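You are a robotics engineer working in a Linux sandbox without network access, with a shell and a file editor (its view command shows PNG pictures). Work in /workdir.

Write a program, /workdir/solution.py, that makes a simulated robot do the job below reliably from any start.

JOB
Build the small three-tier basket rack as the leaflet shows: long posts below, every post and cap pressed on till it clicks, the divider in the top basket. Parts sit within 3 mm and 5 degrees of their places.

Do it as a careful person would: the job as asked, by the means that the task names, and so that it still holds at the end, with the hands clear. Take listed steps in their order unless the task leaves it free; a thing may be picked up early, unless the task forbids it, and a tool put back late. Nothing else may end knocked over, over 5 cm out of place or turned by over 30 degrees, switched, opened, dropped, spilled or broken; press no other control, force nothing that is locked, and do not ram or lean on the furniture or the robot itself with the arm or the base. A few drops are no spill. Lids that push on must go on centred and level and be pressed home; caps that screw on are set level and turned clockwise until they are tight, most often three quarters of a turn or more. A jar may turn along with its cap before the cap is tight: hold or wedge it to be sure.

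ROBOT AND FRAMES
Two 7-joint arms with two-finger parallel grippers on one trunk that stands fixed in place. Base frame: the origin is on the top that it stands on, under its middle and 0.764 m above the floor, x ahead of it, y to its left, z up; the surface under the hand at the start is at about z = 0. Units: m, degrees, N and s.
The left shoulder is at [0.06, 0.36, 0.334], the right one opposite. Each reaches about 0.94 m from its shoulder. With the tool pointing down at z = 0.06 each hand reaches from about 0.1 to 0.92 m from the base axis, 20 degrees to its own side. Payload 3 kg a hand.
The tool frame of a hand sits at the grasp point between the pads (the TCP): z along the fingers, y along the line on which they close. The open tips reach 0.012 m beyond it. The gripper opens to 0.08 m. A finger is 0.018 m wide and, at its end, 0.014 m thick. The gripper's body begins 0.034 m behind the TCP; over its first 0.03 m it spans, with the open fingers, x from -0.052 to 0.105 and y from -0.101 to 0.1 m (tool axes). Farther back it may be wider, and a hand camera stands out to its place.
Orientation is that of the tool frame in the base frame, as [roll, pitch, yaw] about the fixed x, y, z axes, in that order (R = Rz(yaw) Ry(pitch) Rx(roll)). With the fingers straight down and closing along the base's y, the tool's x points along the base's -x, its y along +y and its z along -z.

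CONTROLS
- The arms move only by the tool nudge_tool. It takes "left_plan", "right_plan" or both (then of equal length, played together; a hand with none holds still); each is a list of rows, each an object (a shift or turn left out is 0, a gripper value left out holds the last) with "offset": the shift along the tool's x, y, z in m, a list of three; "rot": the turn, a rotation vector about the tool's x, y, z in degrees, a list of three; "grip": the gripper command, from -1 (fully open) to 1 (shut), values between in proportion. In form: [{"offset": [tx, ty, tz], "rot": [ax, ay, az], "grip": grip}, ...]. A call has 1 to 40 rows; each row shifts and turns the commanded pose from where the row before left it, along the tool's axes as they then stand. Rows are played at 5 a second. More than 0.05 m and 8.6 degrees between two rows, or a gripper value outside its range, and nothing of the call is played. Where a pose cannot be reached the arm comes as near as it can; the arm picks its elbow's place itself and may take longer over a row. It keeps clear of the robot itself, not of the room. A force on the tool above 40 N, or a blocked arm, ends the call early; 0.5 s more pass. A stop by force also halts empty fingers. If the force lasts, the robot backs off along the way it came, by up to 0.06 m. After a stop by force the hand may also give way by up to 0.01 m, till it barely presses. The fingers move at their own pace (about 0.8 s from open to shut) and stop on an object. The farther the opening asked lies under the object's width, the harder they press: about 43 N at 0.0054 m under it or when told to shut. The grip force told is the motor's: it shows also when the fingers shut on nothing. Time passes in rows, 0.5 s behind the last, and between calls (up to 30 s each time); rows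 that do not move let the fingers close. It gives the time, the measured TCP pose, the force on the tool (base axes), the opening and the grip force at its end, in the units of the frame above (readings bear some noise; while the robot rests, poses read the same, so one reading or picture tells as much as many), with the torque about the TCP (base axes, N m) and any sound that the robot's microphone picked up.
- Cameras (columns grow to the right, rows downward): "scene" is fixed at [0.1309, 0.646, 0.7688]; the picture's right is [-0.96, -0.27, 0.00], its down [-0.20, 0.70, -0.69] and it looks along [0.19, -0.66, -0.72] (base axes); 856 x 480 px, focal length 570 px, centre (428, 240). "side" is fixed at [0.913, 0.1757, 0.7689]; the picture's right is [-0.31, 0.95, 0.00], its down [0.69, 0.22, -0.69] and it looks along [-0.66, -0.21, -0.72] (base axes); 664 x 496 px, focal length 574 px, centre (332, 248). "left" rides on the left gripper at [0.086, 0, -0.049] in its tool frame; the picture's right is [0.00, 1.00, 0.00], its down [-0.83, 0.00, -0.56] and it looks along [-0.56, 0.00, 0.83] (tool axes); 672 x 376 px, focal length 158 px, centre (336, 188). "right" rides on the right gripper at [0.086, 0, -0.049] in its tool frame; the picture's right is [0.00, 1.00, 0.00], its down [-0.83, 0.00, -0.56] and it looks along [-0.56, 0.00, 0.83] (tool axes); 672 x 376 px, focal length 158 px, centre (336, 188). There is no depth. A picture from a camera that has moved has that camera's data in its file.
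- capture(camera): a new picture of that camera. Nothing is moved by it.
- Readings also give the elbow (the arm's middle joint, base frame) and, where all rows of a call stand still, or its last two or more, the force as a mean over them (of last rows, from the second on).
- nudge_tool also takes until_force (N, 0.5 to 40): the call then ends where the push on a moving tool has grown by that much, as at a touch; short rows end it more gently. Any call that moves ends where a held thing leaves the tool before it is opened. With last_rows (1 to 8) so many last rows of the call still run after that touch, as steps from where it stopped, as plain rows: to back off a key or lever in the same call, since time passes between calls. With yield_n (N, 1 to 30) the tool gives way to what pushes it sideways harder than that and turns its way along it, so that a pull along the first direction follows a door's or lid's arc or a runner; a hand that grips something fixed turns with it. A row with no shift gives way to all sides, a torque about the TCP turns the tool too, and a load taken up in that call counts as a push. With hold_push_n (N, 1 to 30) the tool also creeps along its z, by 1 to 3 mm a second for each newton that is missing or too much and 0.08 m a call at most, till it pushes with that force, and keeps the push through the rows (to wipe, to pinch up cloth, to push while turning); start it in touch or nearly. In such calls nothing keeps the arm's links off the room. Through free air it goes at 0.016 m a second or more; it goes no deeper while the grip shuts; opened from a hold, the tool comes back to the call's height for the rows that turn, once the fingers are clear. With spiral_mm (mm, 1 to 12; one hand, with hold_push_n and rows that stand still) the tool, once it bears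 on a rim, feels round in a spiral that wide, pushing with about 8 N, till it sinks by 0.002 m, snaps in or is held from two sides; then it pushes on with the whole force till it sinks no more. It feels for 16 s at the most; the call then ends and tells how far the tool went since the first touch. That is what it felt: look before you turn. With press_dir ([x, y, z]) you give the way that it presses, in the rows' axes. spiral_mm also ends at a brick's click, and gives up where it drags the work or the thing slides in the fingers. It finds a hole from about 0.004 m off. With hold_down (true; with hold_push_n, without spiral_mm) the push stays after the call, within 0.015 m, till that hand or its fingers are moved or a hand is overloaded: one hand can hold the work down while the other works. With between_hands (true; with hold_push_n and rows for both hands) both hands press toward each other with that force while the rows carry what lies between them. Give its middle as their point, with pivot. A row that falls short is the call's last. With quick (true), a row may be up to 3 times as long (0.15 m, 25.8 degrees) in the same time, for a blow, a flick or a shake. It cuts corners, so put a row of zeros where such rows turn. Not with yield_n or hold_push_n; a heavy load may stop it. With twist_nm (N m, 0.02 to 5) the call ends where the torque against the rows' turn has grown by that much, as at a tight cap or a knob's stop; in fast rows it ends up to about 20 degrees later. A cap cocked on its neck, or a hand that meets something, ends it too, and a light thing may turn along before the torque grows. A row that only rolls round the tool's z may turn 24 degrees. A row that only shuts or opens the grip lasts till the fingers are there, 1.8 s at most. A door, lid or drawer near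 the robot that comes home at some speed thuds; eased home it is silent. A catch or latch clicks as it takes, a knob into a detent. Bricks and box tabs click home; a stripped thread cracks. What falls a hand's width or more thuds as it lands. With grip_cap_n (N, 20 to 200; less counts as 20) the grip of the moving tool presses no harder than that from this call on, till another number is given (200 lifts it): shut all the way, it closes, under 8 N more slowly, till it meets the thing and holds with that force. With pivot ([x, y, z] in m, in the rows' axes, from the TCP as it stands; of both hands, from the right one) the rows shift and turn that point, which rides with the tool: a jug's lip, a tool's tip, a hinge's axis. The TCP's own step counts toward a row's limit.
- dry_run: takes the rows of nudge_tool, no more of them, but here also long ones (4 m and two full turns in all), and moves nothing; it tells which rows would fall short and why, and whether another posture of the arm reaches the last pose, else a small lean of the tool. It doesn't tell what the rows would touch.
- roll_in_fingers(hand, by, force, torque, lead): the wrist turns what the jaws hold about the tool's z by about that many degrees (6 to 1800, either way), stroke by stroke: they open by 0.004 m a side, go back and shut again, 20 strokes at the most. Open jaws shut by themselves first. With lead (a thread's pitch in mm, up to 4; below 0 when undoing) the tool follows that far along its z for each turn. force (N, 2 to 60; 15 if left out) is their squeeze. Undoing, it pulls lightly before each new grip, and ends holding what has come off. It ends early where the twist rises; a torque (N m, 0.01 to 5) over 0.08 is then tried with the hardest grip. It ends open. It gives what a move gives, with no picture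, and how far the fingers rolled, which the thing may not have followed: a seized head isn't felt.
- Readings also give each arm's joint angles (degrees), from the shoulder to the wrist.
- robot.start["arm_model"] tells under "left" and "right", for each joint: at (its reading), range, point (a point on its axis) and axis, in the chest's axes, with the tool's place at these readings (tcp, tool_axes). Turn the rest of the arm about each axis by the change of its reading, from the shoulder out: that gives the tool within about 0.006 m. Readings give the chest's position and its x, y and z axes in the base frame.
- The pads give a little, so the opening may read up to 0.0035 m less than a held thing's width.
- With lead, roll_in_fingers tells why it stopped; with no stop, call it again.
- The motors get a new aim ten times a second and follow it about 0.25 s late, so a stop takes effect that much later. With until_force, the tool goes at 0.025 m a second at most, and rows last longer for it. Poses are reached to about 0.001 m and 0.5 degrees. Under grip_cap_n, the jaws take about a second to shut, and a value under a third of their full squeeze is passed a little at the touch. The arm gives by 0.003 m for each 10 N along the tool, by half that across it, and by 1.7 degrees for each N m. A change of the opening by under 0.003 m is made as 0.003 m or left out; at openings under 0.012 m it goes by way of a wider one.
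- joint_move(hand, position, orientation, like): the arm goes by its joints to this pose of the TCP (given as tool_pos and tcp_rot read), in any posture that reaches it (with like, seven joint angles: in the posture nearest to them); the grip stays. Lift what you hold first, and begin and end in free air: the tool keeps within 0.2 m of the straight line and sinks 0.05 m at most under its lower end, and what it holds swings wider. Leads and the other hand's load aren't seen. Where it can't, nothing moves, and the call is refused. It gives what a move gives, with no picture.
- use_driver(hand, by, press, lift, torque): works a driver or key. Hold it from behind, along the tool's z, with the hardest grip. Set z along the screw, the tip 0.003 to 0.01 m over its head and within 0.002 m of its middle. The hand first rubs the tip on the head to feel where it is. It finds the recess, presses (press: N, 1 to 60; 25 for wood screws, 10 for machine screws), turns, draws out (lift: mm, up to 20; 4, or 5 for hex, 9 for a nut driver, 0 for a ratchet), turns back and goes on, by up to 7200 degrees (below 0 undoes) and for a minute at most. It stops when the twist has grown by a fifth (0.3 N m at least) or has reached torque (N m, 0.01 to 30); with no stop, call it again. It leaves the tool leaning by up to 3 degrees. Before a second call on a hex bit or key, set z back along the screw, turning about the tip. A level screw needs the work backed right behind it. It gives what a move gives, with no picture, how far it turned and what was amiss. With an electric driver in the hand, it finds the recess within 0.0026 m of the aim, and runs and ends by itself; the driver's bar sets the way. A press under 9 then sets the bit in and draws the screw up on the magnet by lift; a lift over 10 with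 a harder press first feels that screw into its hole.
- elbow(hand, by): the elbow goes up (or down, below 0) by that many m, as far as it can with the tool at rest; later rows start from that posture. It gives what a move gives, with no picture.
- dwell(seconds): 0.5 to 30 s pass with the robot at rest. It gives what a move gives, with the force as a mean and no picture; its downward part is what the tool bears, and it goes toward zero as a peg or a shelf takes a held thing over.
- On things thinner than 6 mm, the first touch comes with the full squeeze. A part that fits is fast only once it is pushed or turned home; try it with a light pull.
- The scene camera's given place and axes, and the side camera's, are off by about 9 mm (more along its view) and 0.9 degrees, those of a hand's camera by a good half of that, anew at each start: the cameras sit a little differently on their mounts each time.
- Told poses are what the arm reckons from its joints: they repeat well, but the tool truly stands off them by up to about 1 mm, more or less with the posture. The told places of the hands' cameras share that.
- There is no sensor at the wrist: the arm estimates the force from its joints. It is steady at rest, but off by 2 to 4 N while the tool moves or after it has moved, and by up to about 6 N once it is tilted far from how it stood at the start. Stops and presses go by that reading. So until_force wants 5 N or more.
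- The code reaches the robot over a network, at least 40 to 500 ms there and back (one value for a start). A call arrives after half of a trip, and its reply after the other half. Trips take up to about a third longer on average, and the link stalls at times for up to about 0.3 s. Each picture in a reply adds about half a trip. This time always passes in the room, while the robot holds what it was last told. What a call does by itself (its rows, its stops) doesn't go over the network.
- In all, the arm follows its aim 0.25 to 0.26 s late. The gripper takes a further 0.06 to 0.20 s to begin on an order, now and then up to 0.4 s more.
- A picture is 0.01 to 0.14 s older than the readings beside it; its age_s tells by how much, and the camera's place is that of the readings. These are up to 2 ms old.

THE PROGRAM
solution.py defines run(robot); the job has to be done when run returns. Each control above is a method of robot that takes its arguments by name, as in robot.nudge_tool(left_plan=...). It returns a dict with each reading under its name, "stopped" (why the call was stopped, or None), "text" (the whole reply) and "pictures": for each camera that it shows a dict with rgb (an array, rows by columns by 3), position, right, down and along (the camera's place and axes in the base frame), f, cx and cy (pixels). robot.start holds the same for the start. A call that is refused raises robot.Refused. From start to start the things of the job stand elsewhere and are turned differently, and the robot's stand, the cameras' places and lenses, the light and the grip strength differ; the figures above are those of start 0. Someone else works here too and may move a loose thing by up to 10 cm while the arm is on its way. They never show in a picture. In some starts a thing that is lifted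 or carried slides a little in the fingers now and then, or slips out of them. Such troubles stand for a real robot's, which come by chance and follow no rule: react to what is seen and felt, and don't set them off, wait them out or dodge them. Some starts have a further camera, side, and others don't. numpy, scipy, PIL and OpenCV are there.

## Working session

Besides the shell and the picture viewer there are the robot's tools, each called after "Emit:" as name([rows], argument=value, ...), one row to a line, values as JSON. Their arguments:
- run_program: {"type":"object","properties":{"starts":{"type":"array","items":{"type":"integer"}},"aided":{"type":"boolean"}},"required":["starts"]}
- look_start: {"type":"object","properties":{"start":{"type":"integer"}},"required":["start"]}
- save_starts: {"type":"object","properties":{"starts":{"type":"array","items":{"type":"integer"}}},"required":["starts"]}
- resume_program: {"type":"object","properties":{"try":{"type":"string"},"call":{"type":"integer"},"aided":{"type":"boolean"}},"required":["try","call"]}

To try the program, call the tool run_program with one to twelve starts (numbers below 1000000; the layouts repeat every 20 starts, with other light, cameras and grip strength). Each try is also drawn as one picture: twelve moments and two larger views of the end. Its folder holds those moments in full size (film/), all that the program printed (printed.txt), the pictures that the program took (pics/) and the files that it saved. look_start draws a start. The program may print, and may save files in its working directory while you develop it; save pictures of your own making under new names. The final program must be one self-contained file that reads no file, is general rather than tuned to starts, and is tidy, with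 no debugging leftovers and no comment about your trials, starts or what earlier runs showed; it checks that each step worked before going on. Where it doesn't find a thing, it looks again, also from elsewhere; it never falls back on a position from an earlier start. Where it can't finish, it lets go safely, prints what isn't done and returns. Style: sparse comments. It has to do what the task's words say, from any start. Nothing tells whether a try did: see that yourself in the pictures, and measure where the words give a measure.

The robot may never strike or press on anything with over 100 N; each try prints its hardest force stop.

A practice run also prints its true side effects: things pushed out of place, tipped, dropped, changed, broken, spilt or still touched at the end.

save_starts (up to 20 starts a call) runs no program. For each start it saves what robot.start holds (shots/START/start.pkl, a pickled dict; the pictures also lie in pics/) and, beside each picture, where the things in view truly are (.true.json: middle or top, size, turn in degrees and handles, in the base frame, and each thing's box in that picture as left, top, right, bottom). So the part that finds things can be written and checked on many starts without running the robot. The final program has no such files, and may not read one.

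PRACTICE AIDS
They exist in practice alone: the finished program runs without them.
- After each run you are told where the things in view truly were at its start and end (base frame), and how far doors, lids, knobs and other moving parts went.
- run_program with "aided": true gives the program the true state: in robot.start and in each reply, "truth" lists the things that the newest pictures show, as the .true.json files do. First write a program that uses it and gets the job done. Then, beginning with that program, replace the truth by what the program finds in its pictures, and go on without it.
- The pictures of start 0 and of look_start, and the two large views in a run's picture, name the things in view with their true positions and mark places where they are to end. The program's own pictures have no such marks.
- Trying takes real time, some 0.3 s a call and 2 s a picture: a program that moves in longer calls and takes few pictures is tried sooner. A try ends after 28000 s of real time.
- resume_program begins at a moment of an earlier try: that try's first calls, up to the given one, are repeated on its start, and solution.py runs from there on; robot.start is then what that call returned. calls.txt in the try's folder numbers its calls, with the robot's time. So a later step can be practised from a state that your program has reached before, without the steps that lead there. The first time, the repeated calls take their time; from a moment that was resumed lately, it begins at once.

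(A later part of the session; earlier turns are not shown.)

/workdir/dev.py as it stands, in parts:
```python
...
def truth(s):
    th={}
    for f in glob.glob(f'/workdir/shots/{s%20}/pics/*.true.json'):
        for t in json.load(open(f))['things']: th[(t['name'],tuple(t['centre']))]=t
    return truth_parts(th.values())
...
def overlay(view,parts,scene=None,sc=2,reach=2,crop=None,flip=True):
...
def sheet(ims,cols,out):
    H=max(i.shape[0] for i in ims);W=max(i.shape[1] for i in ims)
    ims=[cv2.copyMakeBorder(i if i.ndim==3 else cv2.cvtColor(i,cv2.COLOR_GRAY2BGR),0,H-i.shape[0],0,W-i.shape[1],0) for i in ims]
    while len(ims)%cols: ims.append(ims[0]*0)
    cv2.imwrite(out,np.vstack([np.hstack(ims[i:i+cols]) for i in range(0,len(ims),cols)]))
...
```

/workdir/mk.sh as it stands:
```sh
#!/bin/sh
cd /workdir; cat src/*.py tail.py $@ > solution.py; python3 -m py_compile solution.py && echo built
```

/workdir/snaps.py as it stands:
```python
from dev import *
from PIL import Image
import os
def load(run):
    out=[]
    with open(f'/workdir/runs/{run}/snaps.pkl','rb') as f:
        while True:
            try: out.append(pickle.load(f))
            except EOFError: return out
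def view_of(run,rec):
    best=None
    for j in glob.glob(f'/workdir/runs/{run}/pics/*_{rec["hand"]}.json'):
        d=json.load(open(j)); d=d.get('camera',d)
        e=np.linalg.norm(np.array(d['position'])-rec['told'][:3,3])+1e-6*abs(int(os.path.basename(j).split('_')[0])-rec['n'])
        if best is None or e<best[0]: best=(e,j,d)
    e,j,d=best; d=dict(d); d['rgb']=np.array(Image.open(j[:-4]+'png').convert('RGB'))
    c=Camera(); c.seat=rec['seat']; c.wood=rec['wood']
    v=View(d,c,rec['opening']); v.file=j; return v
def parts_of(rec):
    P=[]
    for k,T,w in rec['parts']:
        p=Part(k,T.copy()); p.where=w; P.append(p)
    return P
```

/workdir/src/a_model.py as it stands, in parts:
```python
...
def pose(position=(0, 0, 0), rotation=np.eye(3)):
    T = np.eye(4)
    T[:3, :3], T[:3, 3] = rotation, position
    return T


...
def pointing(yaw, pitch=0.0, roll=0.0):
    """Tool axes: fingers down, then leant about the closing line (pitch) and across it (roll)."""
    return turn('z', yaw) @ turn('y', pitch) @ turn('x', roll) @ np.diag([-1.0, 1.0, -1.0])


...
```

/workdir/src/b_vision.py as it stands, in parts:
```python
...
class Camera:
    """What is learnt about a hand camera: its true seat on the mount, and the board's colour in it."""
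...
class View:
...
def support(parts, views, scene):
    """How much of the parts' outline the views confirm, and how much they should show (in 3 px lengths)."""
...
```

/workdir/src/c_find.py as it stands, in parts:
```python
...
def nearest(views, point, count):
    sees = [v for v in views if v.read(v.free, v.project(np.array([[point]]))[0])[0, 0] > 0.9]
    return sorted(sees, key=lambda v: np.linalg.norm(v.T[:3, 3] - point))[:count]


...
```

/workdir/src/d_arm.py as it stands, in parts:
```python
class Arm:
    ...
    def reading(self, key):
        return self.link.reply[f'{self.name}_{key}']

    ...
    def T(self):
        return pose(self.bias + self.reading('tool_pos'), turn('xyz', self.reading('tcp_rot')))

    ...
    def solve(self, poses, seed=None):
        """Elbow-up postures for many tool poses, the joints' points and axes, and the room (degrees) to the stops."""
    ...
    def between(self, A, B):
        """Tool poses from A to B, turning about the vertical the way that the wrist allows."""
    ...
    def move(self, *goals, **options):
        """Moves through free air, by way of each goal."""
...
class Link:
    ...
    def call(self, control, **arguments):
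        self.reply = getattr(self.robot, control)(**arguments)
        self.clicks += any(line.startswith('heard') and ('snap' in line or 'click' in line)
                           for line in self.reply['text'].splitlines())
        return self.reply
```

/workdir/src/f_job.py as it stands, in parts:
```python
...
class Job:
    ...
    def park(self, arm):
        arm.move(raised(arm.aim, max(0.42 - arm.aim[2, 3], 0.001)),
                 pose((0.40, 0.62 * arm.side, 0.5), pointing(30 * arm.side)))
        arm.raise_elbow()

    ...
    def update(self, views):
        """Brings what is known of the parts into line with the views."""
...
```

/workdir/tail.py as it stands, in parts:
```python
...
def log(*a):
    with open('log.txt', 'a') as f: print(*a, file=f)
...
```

```bash
cd /workdir && show(){ awk -v a=$2 -v b=$3 '{ if (match($0,/^  #[0-9]+/)) n=substr($0,4,RLENGTH-3)+0; if (n>=a && n<=b) print }' runs/$1/log.txt | grep -v '#.* look ' | cut -c1-${4:-190}; }; declare -f show > sh.sh; show 013_start0 251 272 260 | grep -v '^ *File\|^    '; echo; show 013_start1 355 362 300; show 013_start1 419 433; echo; show 013_start3 278 282;  show 013_start3 288 303
```

```text
  #251 t383 l4 [439.7 260.   67. ] F[-0.2  0.2 -0.6] w27.3   
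take cap [430.6 -86.1  21. ] right cost 2.7 yaw 110 pitch 10
  #253 t393 l27 [400.2 621.5 500. ] F[-0.2 -1.1  0.4] w27.3  [-53 -24  12 118   5  86 -12] 
  #254 t397 r21 [429.  -84.8 499.6] F[ 1.  -1.4  0.7] w26.7  [ 40 -20  -6 116   8  81 -77] 
  #255 t401 r14 [430.  -85.1  58.1] F[ 1.2 -1.9  1.3] w26.7  [  40   19   -2  144   36   17 -106] 
  #257 t402 r1 [430.5 -85.6  50.1] F[ 0.9 -1.6  2.2] w26.7   
  #258 t402 r1 [429.3 -86.   50.1] F[ 1.  -1.8  1.8] w26.7   
  #259 t404 r5 [430.  -86.1  31.6] F[ 0.  -1.3  2.1] w26.7 u9  
  #260 t405 r1 [429.5 -86.1  31.1] F[-0.6 -1.3  2.4] w17.7   
  #261 t406 r3 [429.  -85.9  61. ] F[ 1.3 -0.9  0.2] w17.7   
stand 
  #262 t410 r17 [399.1 280.8 170.8] F[-0.5 -0.7  0.5] w17.7  [  56   47    7   71    1   70 -139] 
  #263 t412 r5 [400.3 281.1  50.5] F[-0.3 -1.5  0.4] w17.7   
  #264 t414 r5 [399.9 282.2  34.6] F[ 0.  -1.3  0.8] w17.7 u8  
  #265 t416 r6 [400.2 281.9  31.4] F[ 0.5 -1.2  1.1] w17.7 u5  stopped in row 6 (right hand): the force on the tool changed by as much as was asked; the commanded pose now lies on the row's line, as far along as the tool got
let_go 
  #266 t416 r1 [400.2 282.   31.4] F[ 0.4 -1.4  1. ] w17.7   
  #267 t418 r1 [400.2 282.   31.4] F[ 0.3 -1.2  0.9] w26.7   
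  #268 t419 r3 [399.4 281.6  66.1] F[-0.2 -0.4  0.8] w26.7   
take short post [ 260.4 -193.9   50.9] left cost 2.5 yaw -130 pitch -0
  #270 t423 r40 [399.3 280.  396.4] F[ 0.5 -1.5 -0.6] w26.7  [  57   53   10   27   -1  108 -136] right hand out of reach, approached as far as the arm can: row 11 (row 11: the arm is stretched; short by 0.023 m and 0.0 degrees)
  #271 t424 r2 [397.5 280.8 396.3] F[ 0.2 -1.8  0.3] w26.7   right hand out of reach, approached as far as the arm can: row 1 (row 1: the arm is stretched; short by 0.028 m and 7.0 degrees)
TROUBLE in take: right arm falls short
back_off 
  #272 t425 r4 [397.7 280.  398. ] F[ 0.4 -1.3  0.4] w26.7   right hand out of reach, approached as far as the arm can: row 1 (row 1: the arm is stretched; short by 0.008 m and 0.0 degrees)
update 
Traceback (most recent call last):
AttributeError: 'float' object has no attribute 'astype'


  #355 t529 l1 [ 248.9 -144.7  205.2] F[-1.3 -0.9 16.9] w14.7   
  #356 t530 l1 [ 248.5 -144.3  204.4] F[-1.7 -0.6 16.7] w14.7   heard: snap
let_go 
  #357 t530 l1 [ 248.4 -143.4  204.7] F[-0.4  1.1  4.1] w14.7   
  #358 t531 l1 [ 248.5 -143.6  203.6] F[-1.2  1.3  1.9] w31.8   
  #359 t533 l6 [ 248.9 -143.9  265.6] F[-1.1  1.5 -0.6] w31.8   
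  mounted short post clicked True off [-1.   1.   1.8 -0.3 -0.5 -0. ] share 0.82 rack [303.6 -56.5  60.4] 88.9
take short post [ 254.1 -367.6   50.2] left cost 2.8 yaw -130 pitch 0
  #361 t536 l15 [ 251.5 -253.   265.1] F[0.9 1.7 1.6] w31.8  [ 51  19  23 106  -9  53  -5] left hand out of reach, approached as far as the arm can: row 8 (row 8: the arm would meet the other arm; short by 0.012 m and 5.0 degrees)
TROUBLE in take: left arm falls short
back_off 
  #362 t537 l4 [ 251.9 -252.8  305. ] F[0.2 0.6 0.1] w31.8   
  #419 t648 r8 [311.2 -53.9 269.7] F[0.2 0.5 0.1] w80.1   
  #420 t649 relbow [311.4 -53.5 269.6] F[-0.7 -0.4 -0.3] w80.1  [ 30 -28  25 158  -1  39  54] 
  #421 t650 r3 [311.8 -53.5 219.1] F[-2.2 -0.3  1.3] w80.1   
update 
  parts [('basket', [408, 190, 33], 0), ('divider', [446, -115, 36], 0), ('cap', [420, -299, 21], 0), ('cap', [467, 57, 21], 0), ('cap', [481, -260, 21], 0), ('short post', [254, -368, 51], 
take short post [ 254. -368.   51.] left cost 3.3 yaw -130 pitch 0
  #423 t660 r24 [ 399.9 -620.3  499.3] F[-1.5  1.3  0.6] w80.1  [ 12 -31 -37 118 -18  88  10] 
  #424 t661 relbow [ 400.  -619.8  499.1] F[-1.4 -0.1  1.5] w80.1  [-10 -26 -22 118  -9  86   2] 
TROUBLE in take: no free way for the left arm
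back_off 
  #425 t663 l4 [400.8 619.1 539.7] F[-0.9  2.6  1.1] w79.4   
  #426 t666 l15 [393.7 195.2 542.2] F[-0.8  3.3 -0.1] w79.4  [  3 -33  16 118   9  94  47] 
  #427 t669 l12 [393.8 193.8 181.9] F[-0.3  0.8  0.7] w79.4  [  4 -16  25 160  12  35  48] 
  #429 t674 l18 [394.2 193.9 182. ] F[0.4 1.6 1.8] w79.4  [ 21 -15   6 160   3  34 -66] 
  #431 t678 l18 [394.1 193.7 181.9] F[0.1 1.9 0.3] w79.4  [  38  -15  -12  160   -5   34 -180] 
update 
  parts [('basket', [408, 190, 33], 0), ('divider', [446, -114, 36], 0), ('cap', [418, -298, 21], 0), ('cap', [467, 58, 22], 0), ('cap', [480, -260, 21], 0), ('short post', [254, -368, 51], 
take short post [ 254. -368.   51.] left cost 2.9 yaw -130 pitch 0
  #433 t684 l21 [ 255.6 -369.8  284.9] F[0.2 2.5 0.2] w31.8  [ 66  43  15  63 -10  75 -50] 

  #278 t568 l4 [439.9 260.1  66.7] F[-1.7 -0.7  0.3] w27.0   
take cap [506.3 124.5  21. ] left cost 1.9 yaw -10 pitch 10
  #280 t574 l14 [507.2 123.5 138. ] F[-1.2 -1.5 -0.2] w27.0  [ 10  10  16 142 -18  19  32] 
  #281 t576 l4 [506.4 123.6  57.6] F[-2.1 -0.7  0.8] w27.0   
TROUBLE in take: the cap is no longer where it was
back_off 
  #288 t592 l18 [396.4 123.7 220. ] F[-1.8 -1.5  0.6] w79.9  [  42  -13   -8  152   -2   42 -173] 
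update 
  parts [('basket', [410, -225, 32], 0), ('divider', [450, -39, 36], 0), ('short post', [260, -144, 51], 0), ('short post', [261, -194, 51], 0), ('short post', [261, -243, 51], 0), ('cap', [
take cap [468.1   8.8  20.7] left cost 2.5 yaw -150 pitch -0
  #290 t598 l10 [468.2   8.8 220. ] F[-1.6 -0.9 -0.7] w27.0  [  43    7   -2  128    0   45 -110] 
  #291 t601 l6 [468.5   8.2  58.2] F[-1.3 -1.9  0. ] w27.0   
  #293 t603 l1 [468.1   8.8  50.2] F[-1.6  0.   0.5] w27.0   
  #294 t605 l6 [467.7   8.9  27.9] F[-0.8 -0.3  0.4] w27.0 u9  
  #295 t606 l1 [469.    8.8  28.2] F[-0.3 -0.3  1.2] w27.0   
  #296 t608 l1 [468.9   8.8  28.1] F[-0.4  0.   1.4] w17.3   
  #297 t609 l3 [468.8   8.8  58.5] F[-1.6 -1.8  0. ] w17.3   
stand 
  #298 t614 l22 [479.7 279.8 143.3] F[-1.8 -2.4  0.7] w17.3  [ 32   0 -21 151   0  28   0] 
  #299 t616 l4 [479.3 279.7  47.3] F[-1.3 -0.3  0.3] w17.3   
  #300 t618 l5 [479.6 279.1  32.1] F[-0.7 -1.8  0. ] w17.3 u8  
  #301 t620 l6 [479.9 279.2  28.1] F[-1.7 -0.7  0.2] w17.3 u5  stops so far: 1, the hardest at 40 N | stopped in row 6 (left hand): the force on the tool passed its limit at 40 N (the readin
let_go 
  #302 t622 l1 [479.9 279.3  27.9] F[-2.1 -0.9  0.3] w17.3   stops so far: 1, the hardest at 40 N
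  #303 t623 l1 [479.9 279.3  27.9] F[-1.7 -0.7  0.4] w27.4   stops so far: 1, the hardest at 40 N
```

```bash
cd /workdir && . ./sh.sh; show 013_start1 459 514 200 | cut -c1-150; echo; show 013_start2 186 196 130;  show 013_start2 207 232 150
```

```text
  #459 t718 l6 [250.6  31.2 268.9] F[-2.   1.4  1. ] w31.8   
  mounted short post clicked True off [-0.5  1.   2.9 -0.5 -0.2 -0. ] share 0.63 rack [302.8 -57.7  59.9] 89.4
take basket [407.7 190.4  32.9] left cost 3.4 yaw -90 pitch 0
  #461 t722 l10 [471.5 189.4 270.2] F[-0.7  2.5  0.4] w31.8  [-80  33 106 134 -29  68 -45] 
  #462 t723 lelbow [471.6 189.1 269.9] F[-1.9  2.2  1.4] w31.8  [-110   12  133  136   -6   62  -64] 
  #463 t725 l7 [471.6 189.4  81.6] F[-0.8  2.9  1. ] w31.8   
  #465 t726 l1 [472.  189.5  74.1] F[-1.4  1.2  1.8] w31.8   
  #466 t728 l5 [471.6 190.   56.3] F[-2.6  1.5  0. ] w31.8 u9  
  #467 t729 l1 [471.5 190.   56.4] F[-2.5  1.5  0.1] w8.8   
  #468 t730 l3 [471.2 189.6  86.1] F[-1.1  1.7 -0.4] w8.8   
mount 
  #469 t734 l16 [366.  -58.8 320.1] F[-0.4  2.3 -1.1] w8.8  [-90   1 141 120   8  67 -43] 
  #470 t735 l2 [365.8 -57.9 295.2] F[-1.3  2.4  0.6] w8.8   
  sight hold change [ 0.1 -1.5  0.9  0.5  0.2 -0. ] rack [302.4 -57.3  60.1] 89.5 lean 1.9 share held 0.78 rack 0.86
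  #472 t736 l2 [368.1 -58.4 262.6] F[0.1 1.9 1.1] w8.8   
  sight hold change [ 0.  0.  0.  0. -0. -0.] rack [303.  -56.7  60.1] 89.0 lean 2.7 share held 0.79 rack 0.82
  #474 t737 l1 [368.7 -58.3 255.9] F[-1.2  1.7  1.1] w8.8   
  #475 t738 l1 [368.8 -58.4 248.9] F[-1.2  0.9  1.5] w8.8   
  #476 t741 l14 [368.4 -58.  240. ] F[-1.   2.9  2. ] w8.8 u6  
  sight hold change [-0.1  0.  -0.2  0.2  0.1 -0.1] rack [302.  -56.5  61.8] 88.6 lean 4.2 share held 0.78 rack 0.74
  #478 t744 l6 [369.2 -57.9 260. ] F[-1.4  1.9 -0.8] w8.8   
  sight hold change [ 0.  -0.1  0.1 -0.  -0.   0. ] rack [303.4 -55.5  60.4] 88.5 lean 5.4 share held 0.79 rack 0.71
  #480 t745 l1 [368.5 -57.1 255.2] F[-0.3  1.9  0.4] w8.8   
  #481 t745 l1 [370.  -56.7 256.2] F[-1.2  2.6 -0.6] w8.8   
  #482 t746 l1 [368.9 -57.1 249.1] F[1.3 1.3 1.8] w8.8   
  #483 t747 l1 [369.6 -56.7 249.1] F[-0.6  0.8  0.7] w8.8   
  #484 t748 l1 [370.1 -57.3 248.6] F[-1.7  1.8 -1.5] w8.8   
  #485 t749 l1 [369.5 -56.7 248.6] F[-1.4  1.7 -1.9] w8.8   
  #486 t751 l14 [369.5 -57.1 245.6] F[-1.2  1.3 -0.3] w8.8 u6  stopped in row 8 (left hand): the force on the tool changed by as much as was asked; th
  #487 t753 l6 [369.3 -56.6 265.5] F[ 0.5  1.7 -2.3] w8.8   
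  sight hold change [ 0.   0.  -1.   0.7  0.4  0. ] rack [304.4 -52.1  60.2] 88.1 lean 7.6 share held 0.68 rack 0.70
  #489 t754 l1 [369.8 -53.  255.1] F[-1.7  1.1 -0.1] w8.8   
  #490 t754 l1 [370.1 -53.1 248.2] F[-0.4  2.8  1.7] w8.8   
  #491 t755 l1 [370.  -53.1 248.2] F[-0.4  2.7  1.4] w8.8   
  #492 t757 l14 [369.3 -53.8 247.7] F[-1.1  1.7  0.9] w8.8 u6  stopped in row 7 (left hand): the force on the tool changed by as much as was asked; th
  #493 t759 l6 [369.4 -52.6 267.4] F[-0.4  1.2 -1.3] w8.8   
  sight hold change [ 0.1  0.  -0.3  0.3  0.2  0. ] rack [304.8 -49.1  60.1] 88.3 lean 10.8 share held 0.77 rack 0.76
  #495 t760 l1 [370.1 -52.4 254. ] F[-1.9  1.8  0.9] w8.8   
  #496 t761 l1 [370.3 -52.6 247.5] F[-0.5  1.8  2.8] w8.8   
  #497 t762 l1 [370.3 -52.5 247.5] F[-1.2  1.7  3.8] w8.8   
  #498 t762 l1 [370.5 -52.6 247.5] F[-1.4  1.9  6.1] w8.8   
  #499 t763 l1 [369.6 -51.8 247.9] F[0.1 0.3 6.7] w8.8   
  #500 t764 l1 [370.  -52.1 247.8] F[-1.2  1.5  7.8] w8.8   
  #501 t765 l1 [370.6 -52.6 247.5] F[-2.1  1.7  7.7] w8.8   
  #502 t766 l1 [370.3 -52.3 247.5] F[-2.4  1.2 10. ] w8.8   
  #503 t767 l14 [369.8 -52.1 247.7] F[-0.1  1.9  2.1] w8.8 u6  stopped in row 5 (left hand): the force on the tool changed by as much as was asked; th
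  #504 t769 l6 [369.6 -52.  267.3] F[-1.7  1.2 -1. ] w8.8   
  sight hold change [ 0.   0.2 -1.   0.4  0.5  0.1] rack [305.8 -50.1  60.1] 88.4 lean 15.2 share held 0.76 rack 0.78
  #506 t770 l2 [370.8 -52.3 250.4] F[-0.8  2.7 -0.6] w8.8   
  #507 t771 l1 [372.5 -52.  247.5] F[-0.9  1.5 11. ] w8.8   
  #508 t772 l1 [372.3 -52.2 247.5] F[ 0.   0.9 18.5] w8.8   
  #509 t772 l1 [372.  -52.4 247.5] F[ 1.   2.1 26. ] w8.8   
  #510 t773 l1 [372.2 -52.7 247.4] F[ 1.7  3.  30.6] w8.8   
  #511 t774 l1 [372.  -52.8 247.1] F[ 2.1  2.7 36.9] w8.8   
  #512 t775 l1 [371.6 -52.8 247.3] F[0.3 1.3 4.3] w8.8   stops so far: 1, the hardest at 41 N | stopped in row 1 (left hand): the force on the tool pa
TROUBLE in mount: the left hand met something
  #513 t781 l26 [399.7 621.1 498.7] F[-0.9  0.5  0.1] w5.6  [-143   46  130  116  -34   97   24] stops so far: 1, the hardest at 41 N
  #514 t782 lelbow [400.  620.1 498.5] F[-1.4  0.9  0.3] w5.6  [-164   33  140  117  -21   90   12] left hand out of reach, approached as far as the a

  #186 t313 r3 [243.3 -66.5 198.9] F[-0.4  1.5 -1.7] w0.0   
take basket [409.  261.7  31.9] right cost 2.5 yaw 88 pitch -0
  #188 t319 l27 [400.4 621.4 501.3] F[-0.1 -0.1  0. ] w0.0  [ -9 -25 -23 118 -10  86   2] 
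  #189 t323 r12 [345.1 263.8 198.1] F[-1.4  0.6 -1.9] w30.0  [ 40  35  33  96 -34  56  -1] 
  #190 t325 r5 [345.3 263.2  78.2] F[-0.3  1.2 -0.5] w30.0   
  #192 t326 r1 [345.1 262.7  70.3] F[0.2 0.9 0. ] w30.0   
  #193 t327 r4 [345.7 262.8  55.4] F[0.  0.9 0.5] w30.0 u9  
  #194 t329 r1 [345.9 262.9  55.7] F[0.3 0.9 0.9] w8.7   
  #195 t330 r3 [344.8 263.1  85.9] F[ 0.3  0.6 -2.1] w8.4   
mount 
  #196 t332 r14 [333.6 236.4 248.6] F[ 0.7  1.9 -1.8] w0.0  [ 35  26  37 102 -30  57  -3] stopped in row 6 (right hand): the held 
TROUBLE in mount: right arm: stopped in row 6 (right hand): the held thing left the tool; the commanded pose is now the measured o
back_off 
  #207 t354 r2 [333.7 236.1 179.3] F[-0.2  2.  -0.4] w79.4   
update 
  parts [('basket', [435, -242, 32], 0), ('short post', [248, -141, 50], 0), ('divider', [440, -42, 36], 0), ('cap', [414, 38, 21], 0), ('short post',
take basket [330.8 292.5  32.4] right cost 2.4 yaw 89 pitch -0
  #209 t361 r19 [393.6 292.4 178.9] F[-0.1  1.3 -1.2] w30.4  [ 54  46  10  71   1  68 -28] 
  #210 t362 r4 [393.3 291.9  81.3] F[ 1.5  1.4 -0.9] w30.4   
  #212 t363 r1 [395.  291.8  73.9] F[ 0.7  0.6 -1.3] w30.4   
  #213 t364 r1 [393.5 291.3  72.8] F[ 0.8 -0.1 -1.9] w30.4   
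  #214 t366 r5 [393.6 291.7  56.3] F[ 0.4  1.5 -0.2] w30.4 u9  
  #215 t367 r1 [393.6 291.7  56.4] F[ 0.   1.6 -0.1] w8.7   
  #216 t368 r3 [393.3 291.2  85.8] F[ 0.4  1.1 -3. ] w8.7   
mount 
  #217 t372 r14 [363.3  18.  251.5] F[ 1.5  4.  -2.2] w8.7  [ 40  -1   9 132   9  57 -44] 
  #218 t373 r2 [363.6  18.5 226.1] F[ 1.1  1.5 -0.5] w8.7   
  sight hold change [-0.   1.3  0.6 -0.7 -0.4  0.4] rack [301.8  19.2  60.1] 88.2 lean 0.0 share held 0.66 rack 0.86
  #220 t375 r2 [365.7  17.8 192.9] F[ 0.1  1.2 -1.3] w8.7   
  sight hold change [-0. -0. -0.  0.  0.  0.] rack [304.1  17.8  60.1] 88.6 lean 0.0 share held 0.77 rack 0.92
  #222 t376 r1 [368.3  16.9 186.2] F[-0.8  2.  -0.3] w8.7   
  #223 t377 r1 [368.8  16.7 179.4] F[-0.2  1.1 -0.7] w8.7   
  #224 t378 r1 [367.7  16.7 179. ] F[ 0.8  1.1 -0.8] w8.7   
  #225 t379 r1 [368.8  16.8 179.6] F[ 0.2  1.1 -1.4] w8.7   
  #226 t380 r1 [368.7  16.8 179.3] F[ 1.2  1.5 -0.5] w8.7   
  #227 t380 r1 [368.7  16.9 179.5] F[ 1.   1.4 -0.6] w8.7   
  #228 t381 r1 [367.8  16.1 179.8] F[ 0.8  1.  -2. ] w8.7   
  #229 t382 r1 [368.9  16.8 179.5] F[ 0.4  0.2 -1.9] w8.7   
  #230 t386 r14 [368.5  16.4 171.2] F[-0.3  1.3 -0.4] w8.7 u6  
  sight hold change [-0.1 -0.  -0.4 -0.4  0.3  0.1] rack [306.   16.5  62.8] 88.6 lean 3.2 share held 0.78 rack 0.90
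  #232 t388 r5 [368.4  16.3 190.3] F[-0.4  0.4 -2.6] w8.7   
```

```bash
cd /workdir && cat > w3.py <<'EOF'
from snaps import *
ims=[]
run='013_start3'; S=load(run)
r=[r for r in S if r['tag']=='take trouble'][0]; v=view_of(run,r); P=parts_of(r)
c=min((p for p in P if p.kind=='cap'),key=lambda p:np.linalg.norm(p.T[:2,3]-(0.507,0.124))); print(c.T[:3,3],support([c],[v],P))
ims.append(overlay(v,[c],P,sc=6,crop=(c.middle,40))); ims.append(overlay(v,[],P,sc=2,crop=(c.middle,120)))
run='013_start1'; S=load(run); r=S[1]; P=parts_of(r); print([(p.T[:2,3]*1000).round() for p in P if p.kind=='cap'])
import os
fs=sorted(glob.glob(f'runs/{run}/pics/*.json'))[4:23]
cand=[]
for j in fs:
    d=json.load(open(j)); d['rgb']=np.array(Image.open(j[:-4]+'png').convert('RGB')); h='left' if 'left' in j else 'right'
    cam=Camera(); vars(cam).update([a for a in r['arms'] if a['name']==h][0]['camera']); cand.append(View(d,cam,0.08))
miss=[p for p in truth(1) if p.kind=='cap' and min(np.linalg.norm(p.T[:2,3]-q.T[:2,3]) for q in P)>0.01][0]; print(miss.T[:3,3])
for v in nearest(cand,miss.middle,6): ims.append(overlay(v,[miss],P,sc=8,crop=(miss.middle,30))); print(support([miss],[v],P))
sheet(ims,4,'v/a.png')
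EOF
python3 w3.py
```

```text
[0.5  0.13 0.01] (np.float64(3.8824793791059817), np.float64(34.06099215968754))
[array([422.,  45.]), array([467.,  57.]), array([481., -65.])]
[0.51 0.08 0.01]
(np.float64(9.041651339901863), np.float64(15.023811263775892))
(np.float64(7.211143910189251), np.float64(14.799134008360468))
(np.float64(4.826211166345236), np.float64(14.35588644752518))
(np.float64(4.338808469446667), np.float64(13.592934307683478))
(np.float64(7.983487343273764), np.float64(12.445897593639197))
(np.float64(2.8885912177132718), np.float64(6.872595645382372))
```

View /workdir/v/a.png

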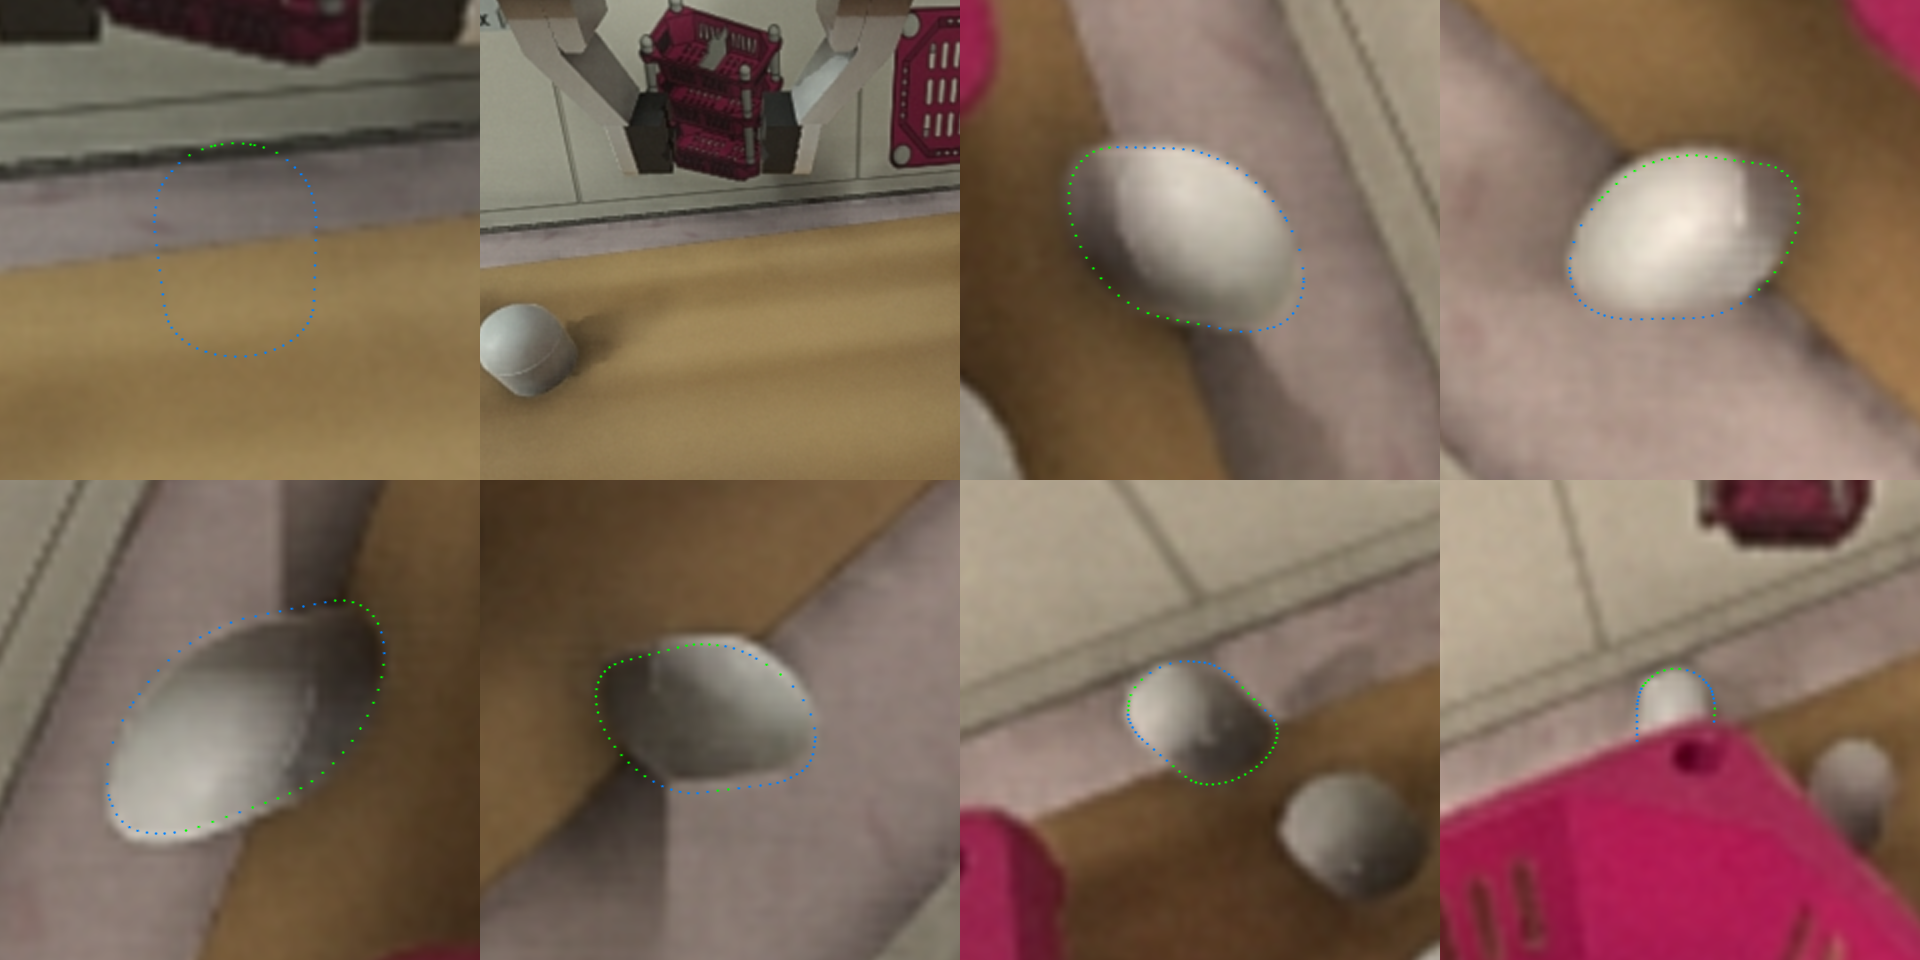

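```bash
cd /workdir && cat > e2.py <<'EOF'
def run(robot):
    j = Job(robot); _S['job'] = j; L, R = j.world.arms
    for a in (L, R): j.park(a)
    L.move(pose((0.36, -0.1, 0.33), pointing(-60)))
    def dry(goal):
        r = robot.dry_run(left_plan=L.rows(L.between(L.aim, goal))); return r
    r = dry(pose((0.36, -0.2, 0.3), pointing(-60))); log({k: v for k, v in r.items() if k != 'pictures'})
    r = dry(pose((0.1, -0.36, 0.3), pointing(-60))); log({k: v for k, v in r.items() if k != 'pictures'})
    for x, y, z in ((0.254, -0.368, 0.27), (0.254, -0.368, 0.07), (0.217, -0.347, 0.07), (0.217, -0.347, 0.27), (0.25, -0.27, 0.27)):
        out = []
        for yaw in range(-210, 91, 30):
            rows = L.rows([pose((0.42, y, z), pointing(yaw))] if 0 else L.between(L.aim, pose((0.42, y, z), pointing(yaw)))[::6])
            P = L.between(L.aim, pose((0.42, y, z), pointing(yaw))); P = P[3::4] + [P[-1], pose((x, y, z), pointing(yaw))]
            t = robot.dry_run(left_plan=L.rows(P))['text']
            out.append((yaw, t[t.index('short by'):][9:14] + ('m' if 'meet' in t else '') if 'short by' in t else 'ok'))
        log(x, y, z, out)
    T = L.T; q = L.solve([T])[0][0]; log(q, L.joints)
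    r = j.link.call('joint_move', hand='left', position=list(map(float, L.reading('tool_pos'))), orientation=list(map(float, L.reading('tcp_rot'))), like=q.tolist()); log(r['text'][:300])
EOF
./mk.sh e2.py
```

```text
built
```

Emit:
run_program(starts=[1], aided=true)

```text
start 1: the program ran to its end; ended at 18 s after 61 calls; force stops 0; side effects: none; picture: runs/014_start1/film.png
truly, at the start (base frame, m): small footed basket middle [0.307, -0.055, 0.041], turned -90.0 degrees; small basket middle [0.408, 0.19, 0.032], turned -90.0 degrees; small basket middle [0.399, -0.316, 0.032], turned -125.0 degrees; basket divider middle [0.446, -0.116, 0.035], turned -90.0 degrees; long post middle [0.258, 0.111, 0.06], turned -90.0 degrees; long post middle [0.258, 0.161, 0.06], turned -90.0 degrees; long post middle [0.259, 0.211, 0.06], turned -90.0 degrees; long post middle [0.259, 0.261, 0.06], turned -90.0 degrees; short post middle [0.256, -0.219, 0.05], turned -90.0 degrees; short post middle [0.255, -0.269, 0.05], turned -90.0 degrees; short post middle [0.255, -0.319, 0.05], turned -90.0 degrees; short post middle [0.254, -0.369, 0.05], turned -90.0 degrees; post cap middle [0.422, 0.045, 0.02], turned -90.0 degrees; post cap middle [0.467, 0.056, 0.02], turned 171.0 degrees; post cap middle [0.482, -0.066, 0.02], turned -48.0 degrees; post cap middle [0.511, 0.078, 0.02], turned -65.0 degrees
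truly, at the end (base frame, m): small footed basket middle [0.307, -0.055, 0.041], turned -90.0 degrees; small basket middle [0.408, 0.19, 0.032], turned -90.0 degrees; small basket middle [0.399, -0.316, 0.032], turned -125.0 degrees; basket divider middle [0.446, -0.116, 0.035], turned -90.0 degrees; long post middle [0.258, 0.111, 0.06], turned -90.0 degrees; long post middle [0.258, 0.161, 0.06], turned -90.0 degrees; long post middle [0.259, 0.211, 0.06], turned -90.0 degrees; long post middle [0.259, 0.261, 0.06], turned -90.0 degrees; short post middle [0.256, -0.219, 0.05], turned -90.0 degrees; short post middle [0.255, -0.269, 0.05], turned -90.0 degrees; short post middle [0.255, -0.319, 0.05], turned -90.0 degrees; short post middle [0.254, -0.369, 0.05], turned -90.0 degrees; post cap middle [0.422, 0.045, 0.02], turned -90.0 degrees; post cap middle [0.467, 0.056, 0.02], turned 171.0 degrees; post cap middle [0.482, -0.066, 0.02], turned -48.0 degrees; post cap middle [0.511, 0.078, 0.02], turned -65.0 degrees
```

```bash
cd /workdir; d=$(ls -d runs/* | tail -1); echo $d; cut -c1-900 $d/log.txt
```

```text
runs/014_start1
  #1 t4 l17 [399.8 620.1 499.9] F[0.1 1.2 0.6] w80.1  [-12 -25 -20 118  -8  86   0] 
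  #2 t8 r17 [ 399.6 -620.5  500.3] F[-0.4  1.   1.1] w80.1  [-15 -25 -18 118  -7  86  -1] 
  #3 t13 l23 [ 359.5 -100.5  330.8] F[1.6 2.1 1. ] w80.1  [ 29   0  28 118   0  61  -3] 
{'stopped': None, 'text': 'every row is in reach', 'every row is in reach': '', 'truth': [{'name': 'small footed basket', 'centre': [0.307, -0.055, 0.041], 'size': [0.2, 0.136, 0.063], 'yaw': -90.0, 'tilt': 0, 'foot_top_z': [0.009, 0.072]}, {'name': 'small basket', 'centre': [0.408, 0.19, 0.032], 'size': [0.2, 0.136, 0.046], 'yaw': -90.0, 'tilt': 0, 'foot_top_z': [0.009, 0.055]}, {'name': 'small basket', 'centre': [0.399, -0.316, 0.032], 'size': [0.2, 0.136, 0.046], 'yaw': -125.0, 'tilt': 0, 'foot_top_z': [0.009, 0.055]}, {'name': 'basket divider', 'centre': [0.446, -0.116, 0.035], 'size': [0.003, 0.112, 0.052], 'yaw': -90.0, 'tilt': 0, 'foot_top_z': [0.009, 0.061]}, {'name': 'long post', 'centre': [0.258, 0.111, 0.06], 'size': [0.016, 0.016, 0.102], 'yaw': -90.0, 'tilt': 0, 'foot_top_z': [0.009, 0.111]}, {'name': 'long post', 'centre': [0.258, 0.161, 0.06], 'size': [0.016, 0.016, 0.102]
{'stopped': None, 'text': 'left hand would fall short: row 6, 7, 8, 9, 10, 11 (row 6: the arm would meet the other arm; short by 0.028 m and 0.0 degrees; no clear posture reaches the last pose from here)', 'left hand would fall short': 'row 6, 7, 8, 9, 10, 11 (row 6: the arm would meet the other arm; short by 0.028 m and 0.0 degrees; no clear posture reaches the last pose from here)', 'truth': [{'name': 'small footed basket', 'centre': [0.307, -0.055, 0.041], 'size': [0.2, 0.136, 0.063], 'yaw': -90.0, 'tilt': 0, 'foot_top_z': [0.009, 0.072]}, {'name': 'small basket', 'centre': [0.408, 0.19, 0.032], 'size': [0.2, 0.136, 0.046], 'yaw': -90.0, 'tilt': 0, 'foot_top_z': [0.009, 0.055]}, {'name': 'small basket', 'centre':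 [0.399, -0.316, 0.032], 'size': [0.2, 0.136, 0.046], 'yaw': -125.0, 'tilt': 0, 'foot_top_z': [0.009, 0.055]}, {'name': 'basket divider', 'centre': [0.446, -0.116, 0.035], 'si
0.254 -0.368 0.27 [(-210, '0.022'), (-180, '0.022'), (-150, '0.021'), (-120, '0.022'), (-90, '0.022'), (-60, '0.021'), (-30, '0.021'), (0, '0.021'), (30, '0.021'), (60, '0.021'), (90, '0.021')]
0.254 -0.368 0.07 [(-210, '0.009'), (-180, '0.009'), (-150, '0.009'), (-120, '0.009'), (-90, '0.009'), (-60, '0.009'), (-30, '0.008'), (0, '0.008'), (30, '0.009'), (60, '0.009'), (90, '0.009')]
0.217 -0.347 0.07 [(-210, 'ok'), (-180, 'ok'), (-150, 'ok'), (-120, '0.038m'), (-90, '0.048m'), (-60, '0.046m'), (-30, '0.049m'), (0, '0.055m'), (30, '0.041m'), (60, '0.104m'), (90, '0.046m')]
0.217 -0.347 0.27 [(-210, 'ok'), (-180, 'ok'), (-150, 'ok'), (-120, '0.02 m'), (-90, '0.023m'), (-60, '0.004m'), (-30, '0.028m'), (0, '0.03 m'), (30, '0.009m'), (60, '0.025m'), (90, '0.022m')]
0.25 -0.27 0.27 [(-210, 'ok'), (-180, 'ok'), (-150, 'ok'), (-120, 'ok'), (-90, 'ok'), (-60, 'ok'), (-30, 'ok'), (0, '0.007m'), (30, 'ok'), (60, 'ok'), (90, 'ok')]
[ 42.51   0.38  14.45 118.33  -0.1   61.2   -3.07] [ 29.1   0.4  27.9 118.4  -0.2  61.2  -3. ]
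  #4 t18 ljoint_move [ 359.7 -100.1  331.1] F[1.5 2.  1.2] w80.1  [ 29   0  28 118   0  61  -3] 
time: 18.1
left_tool_pos: [0.3597, -0.1001, 0.3311]
left_tcp_rot: [180.0, 0.2, 120.0]
left_ft_force: [1.5, 2.0, 1.2]
left_ft_torque: [-0.19, 0.14, 0.13]
left_gripper_width: 0.0801
left_grip_force: 0.1
left_joint angles: [29.1, 0.3, 27.9, 118.4, -0.1, 61.2, -3.0]
left_elbow: [0.1059, 0.2901, 0.6501]
```

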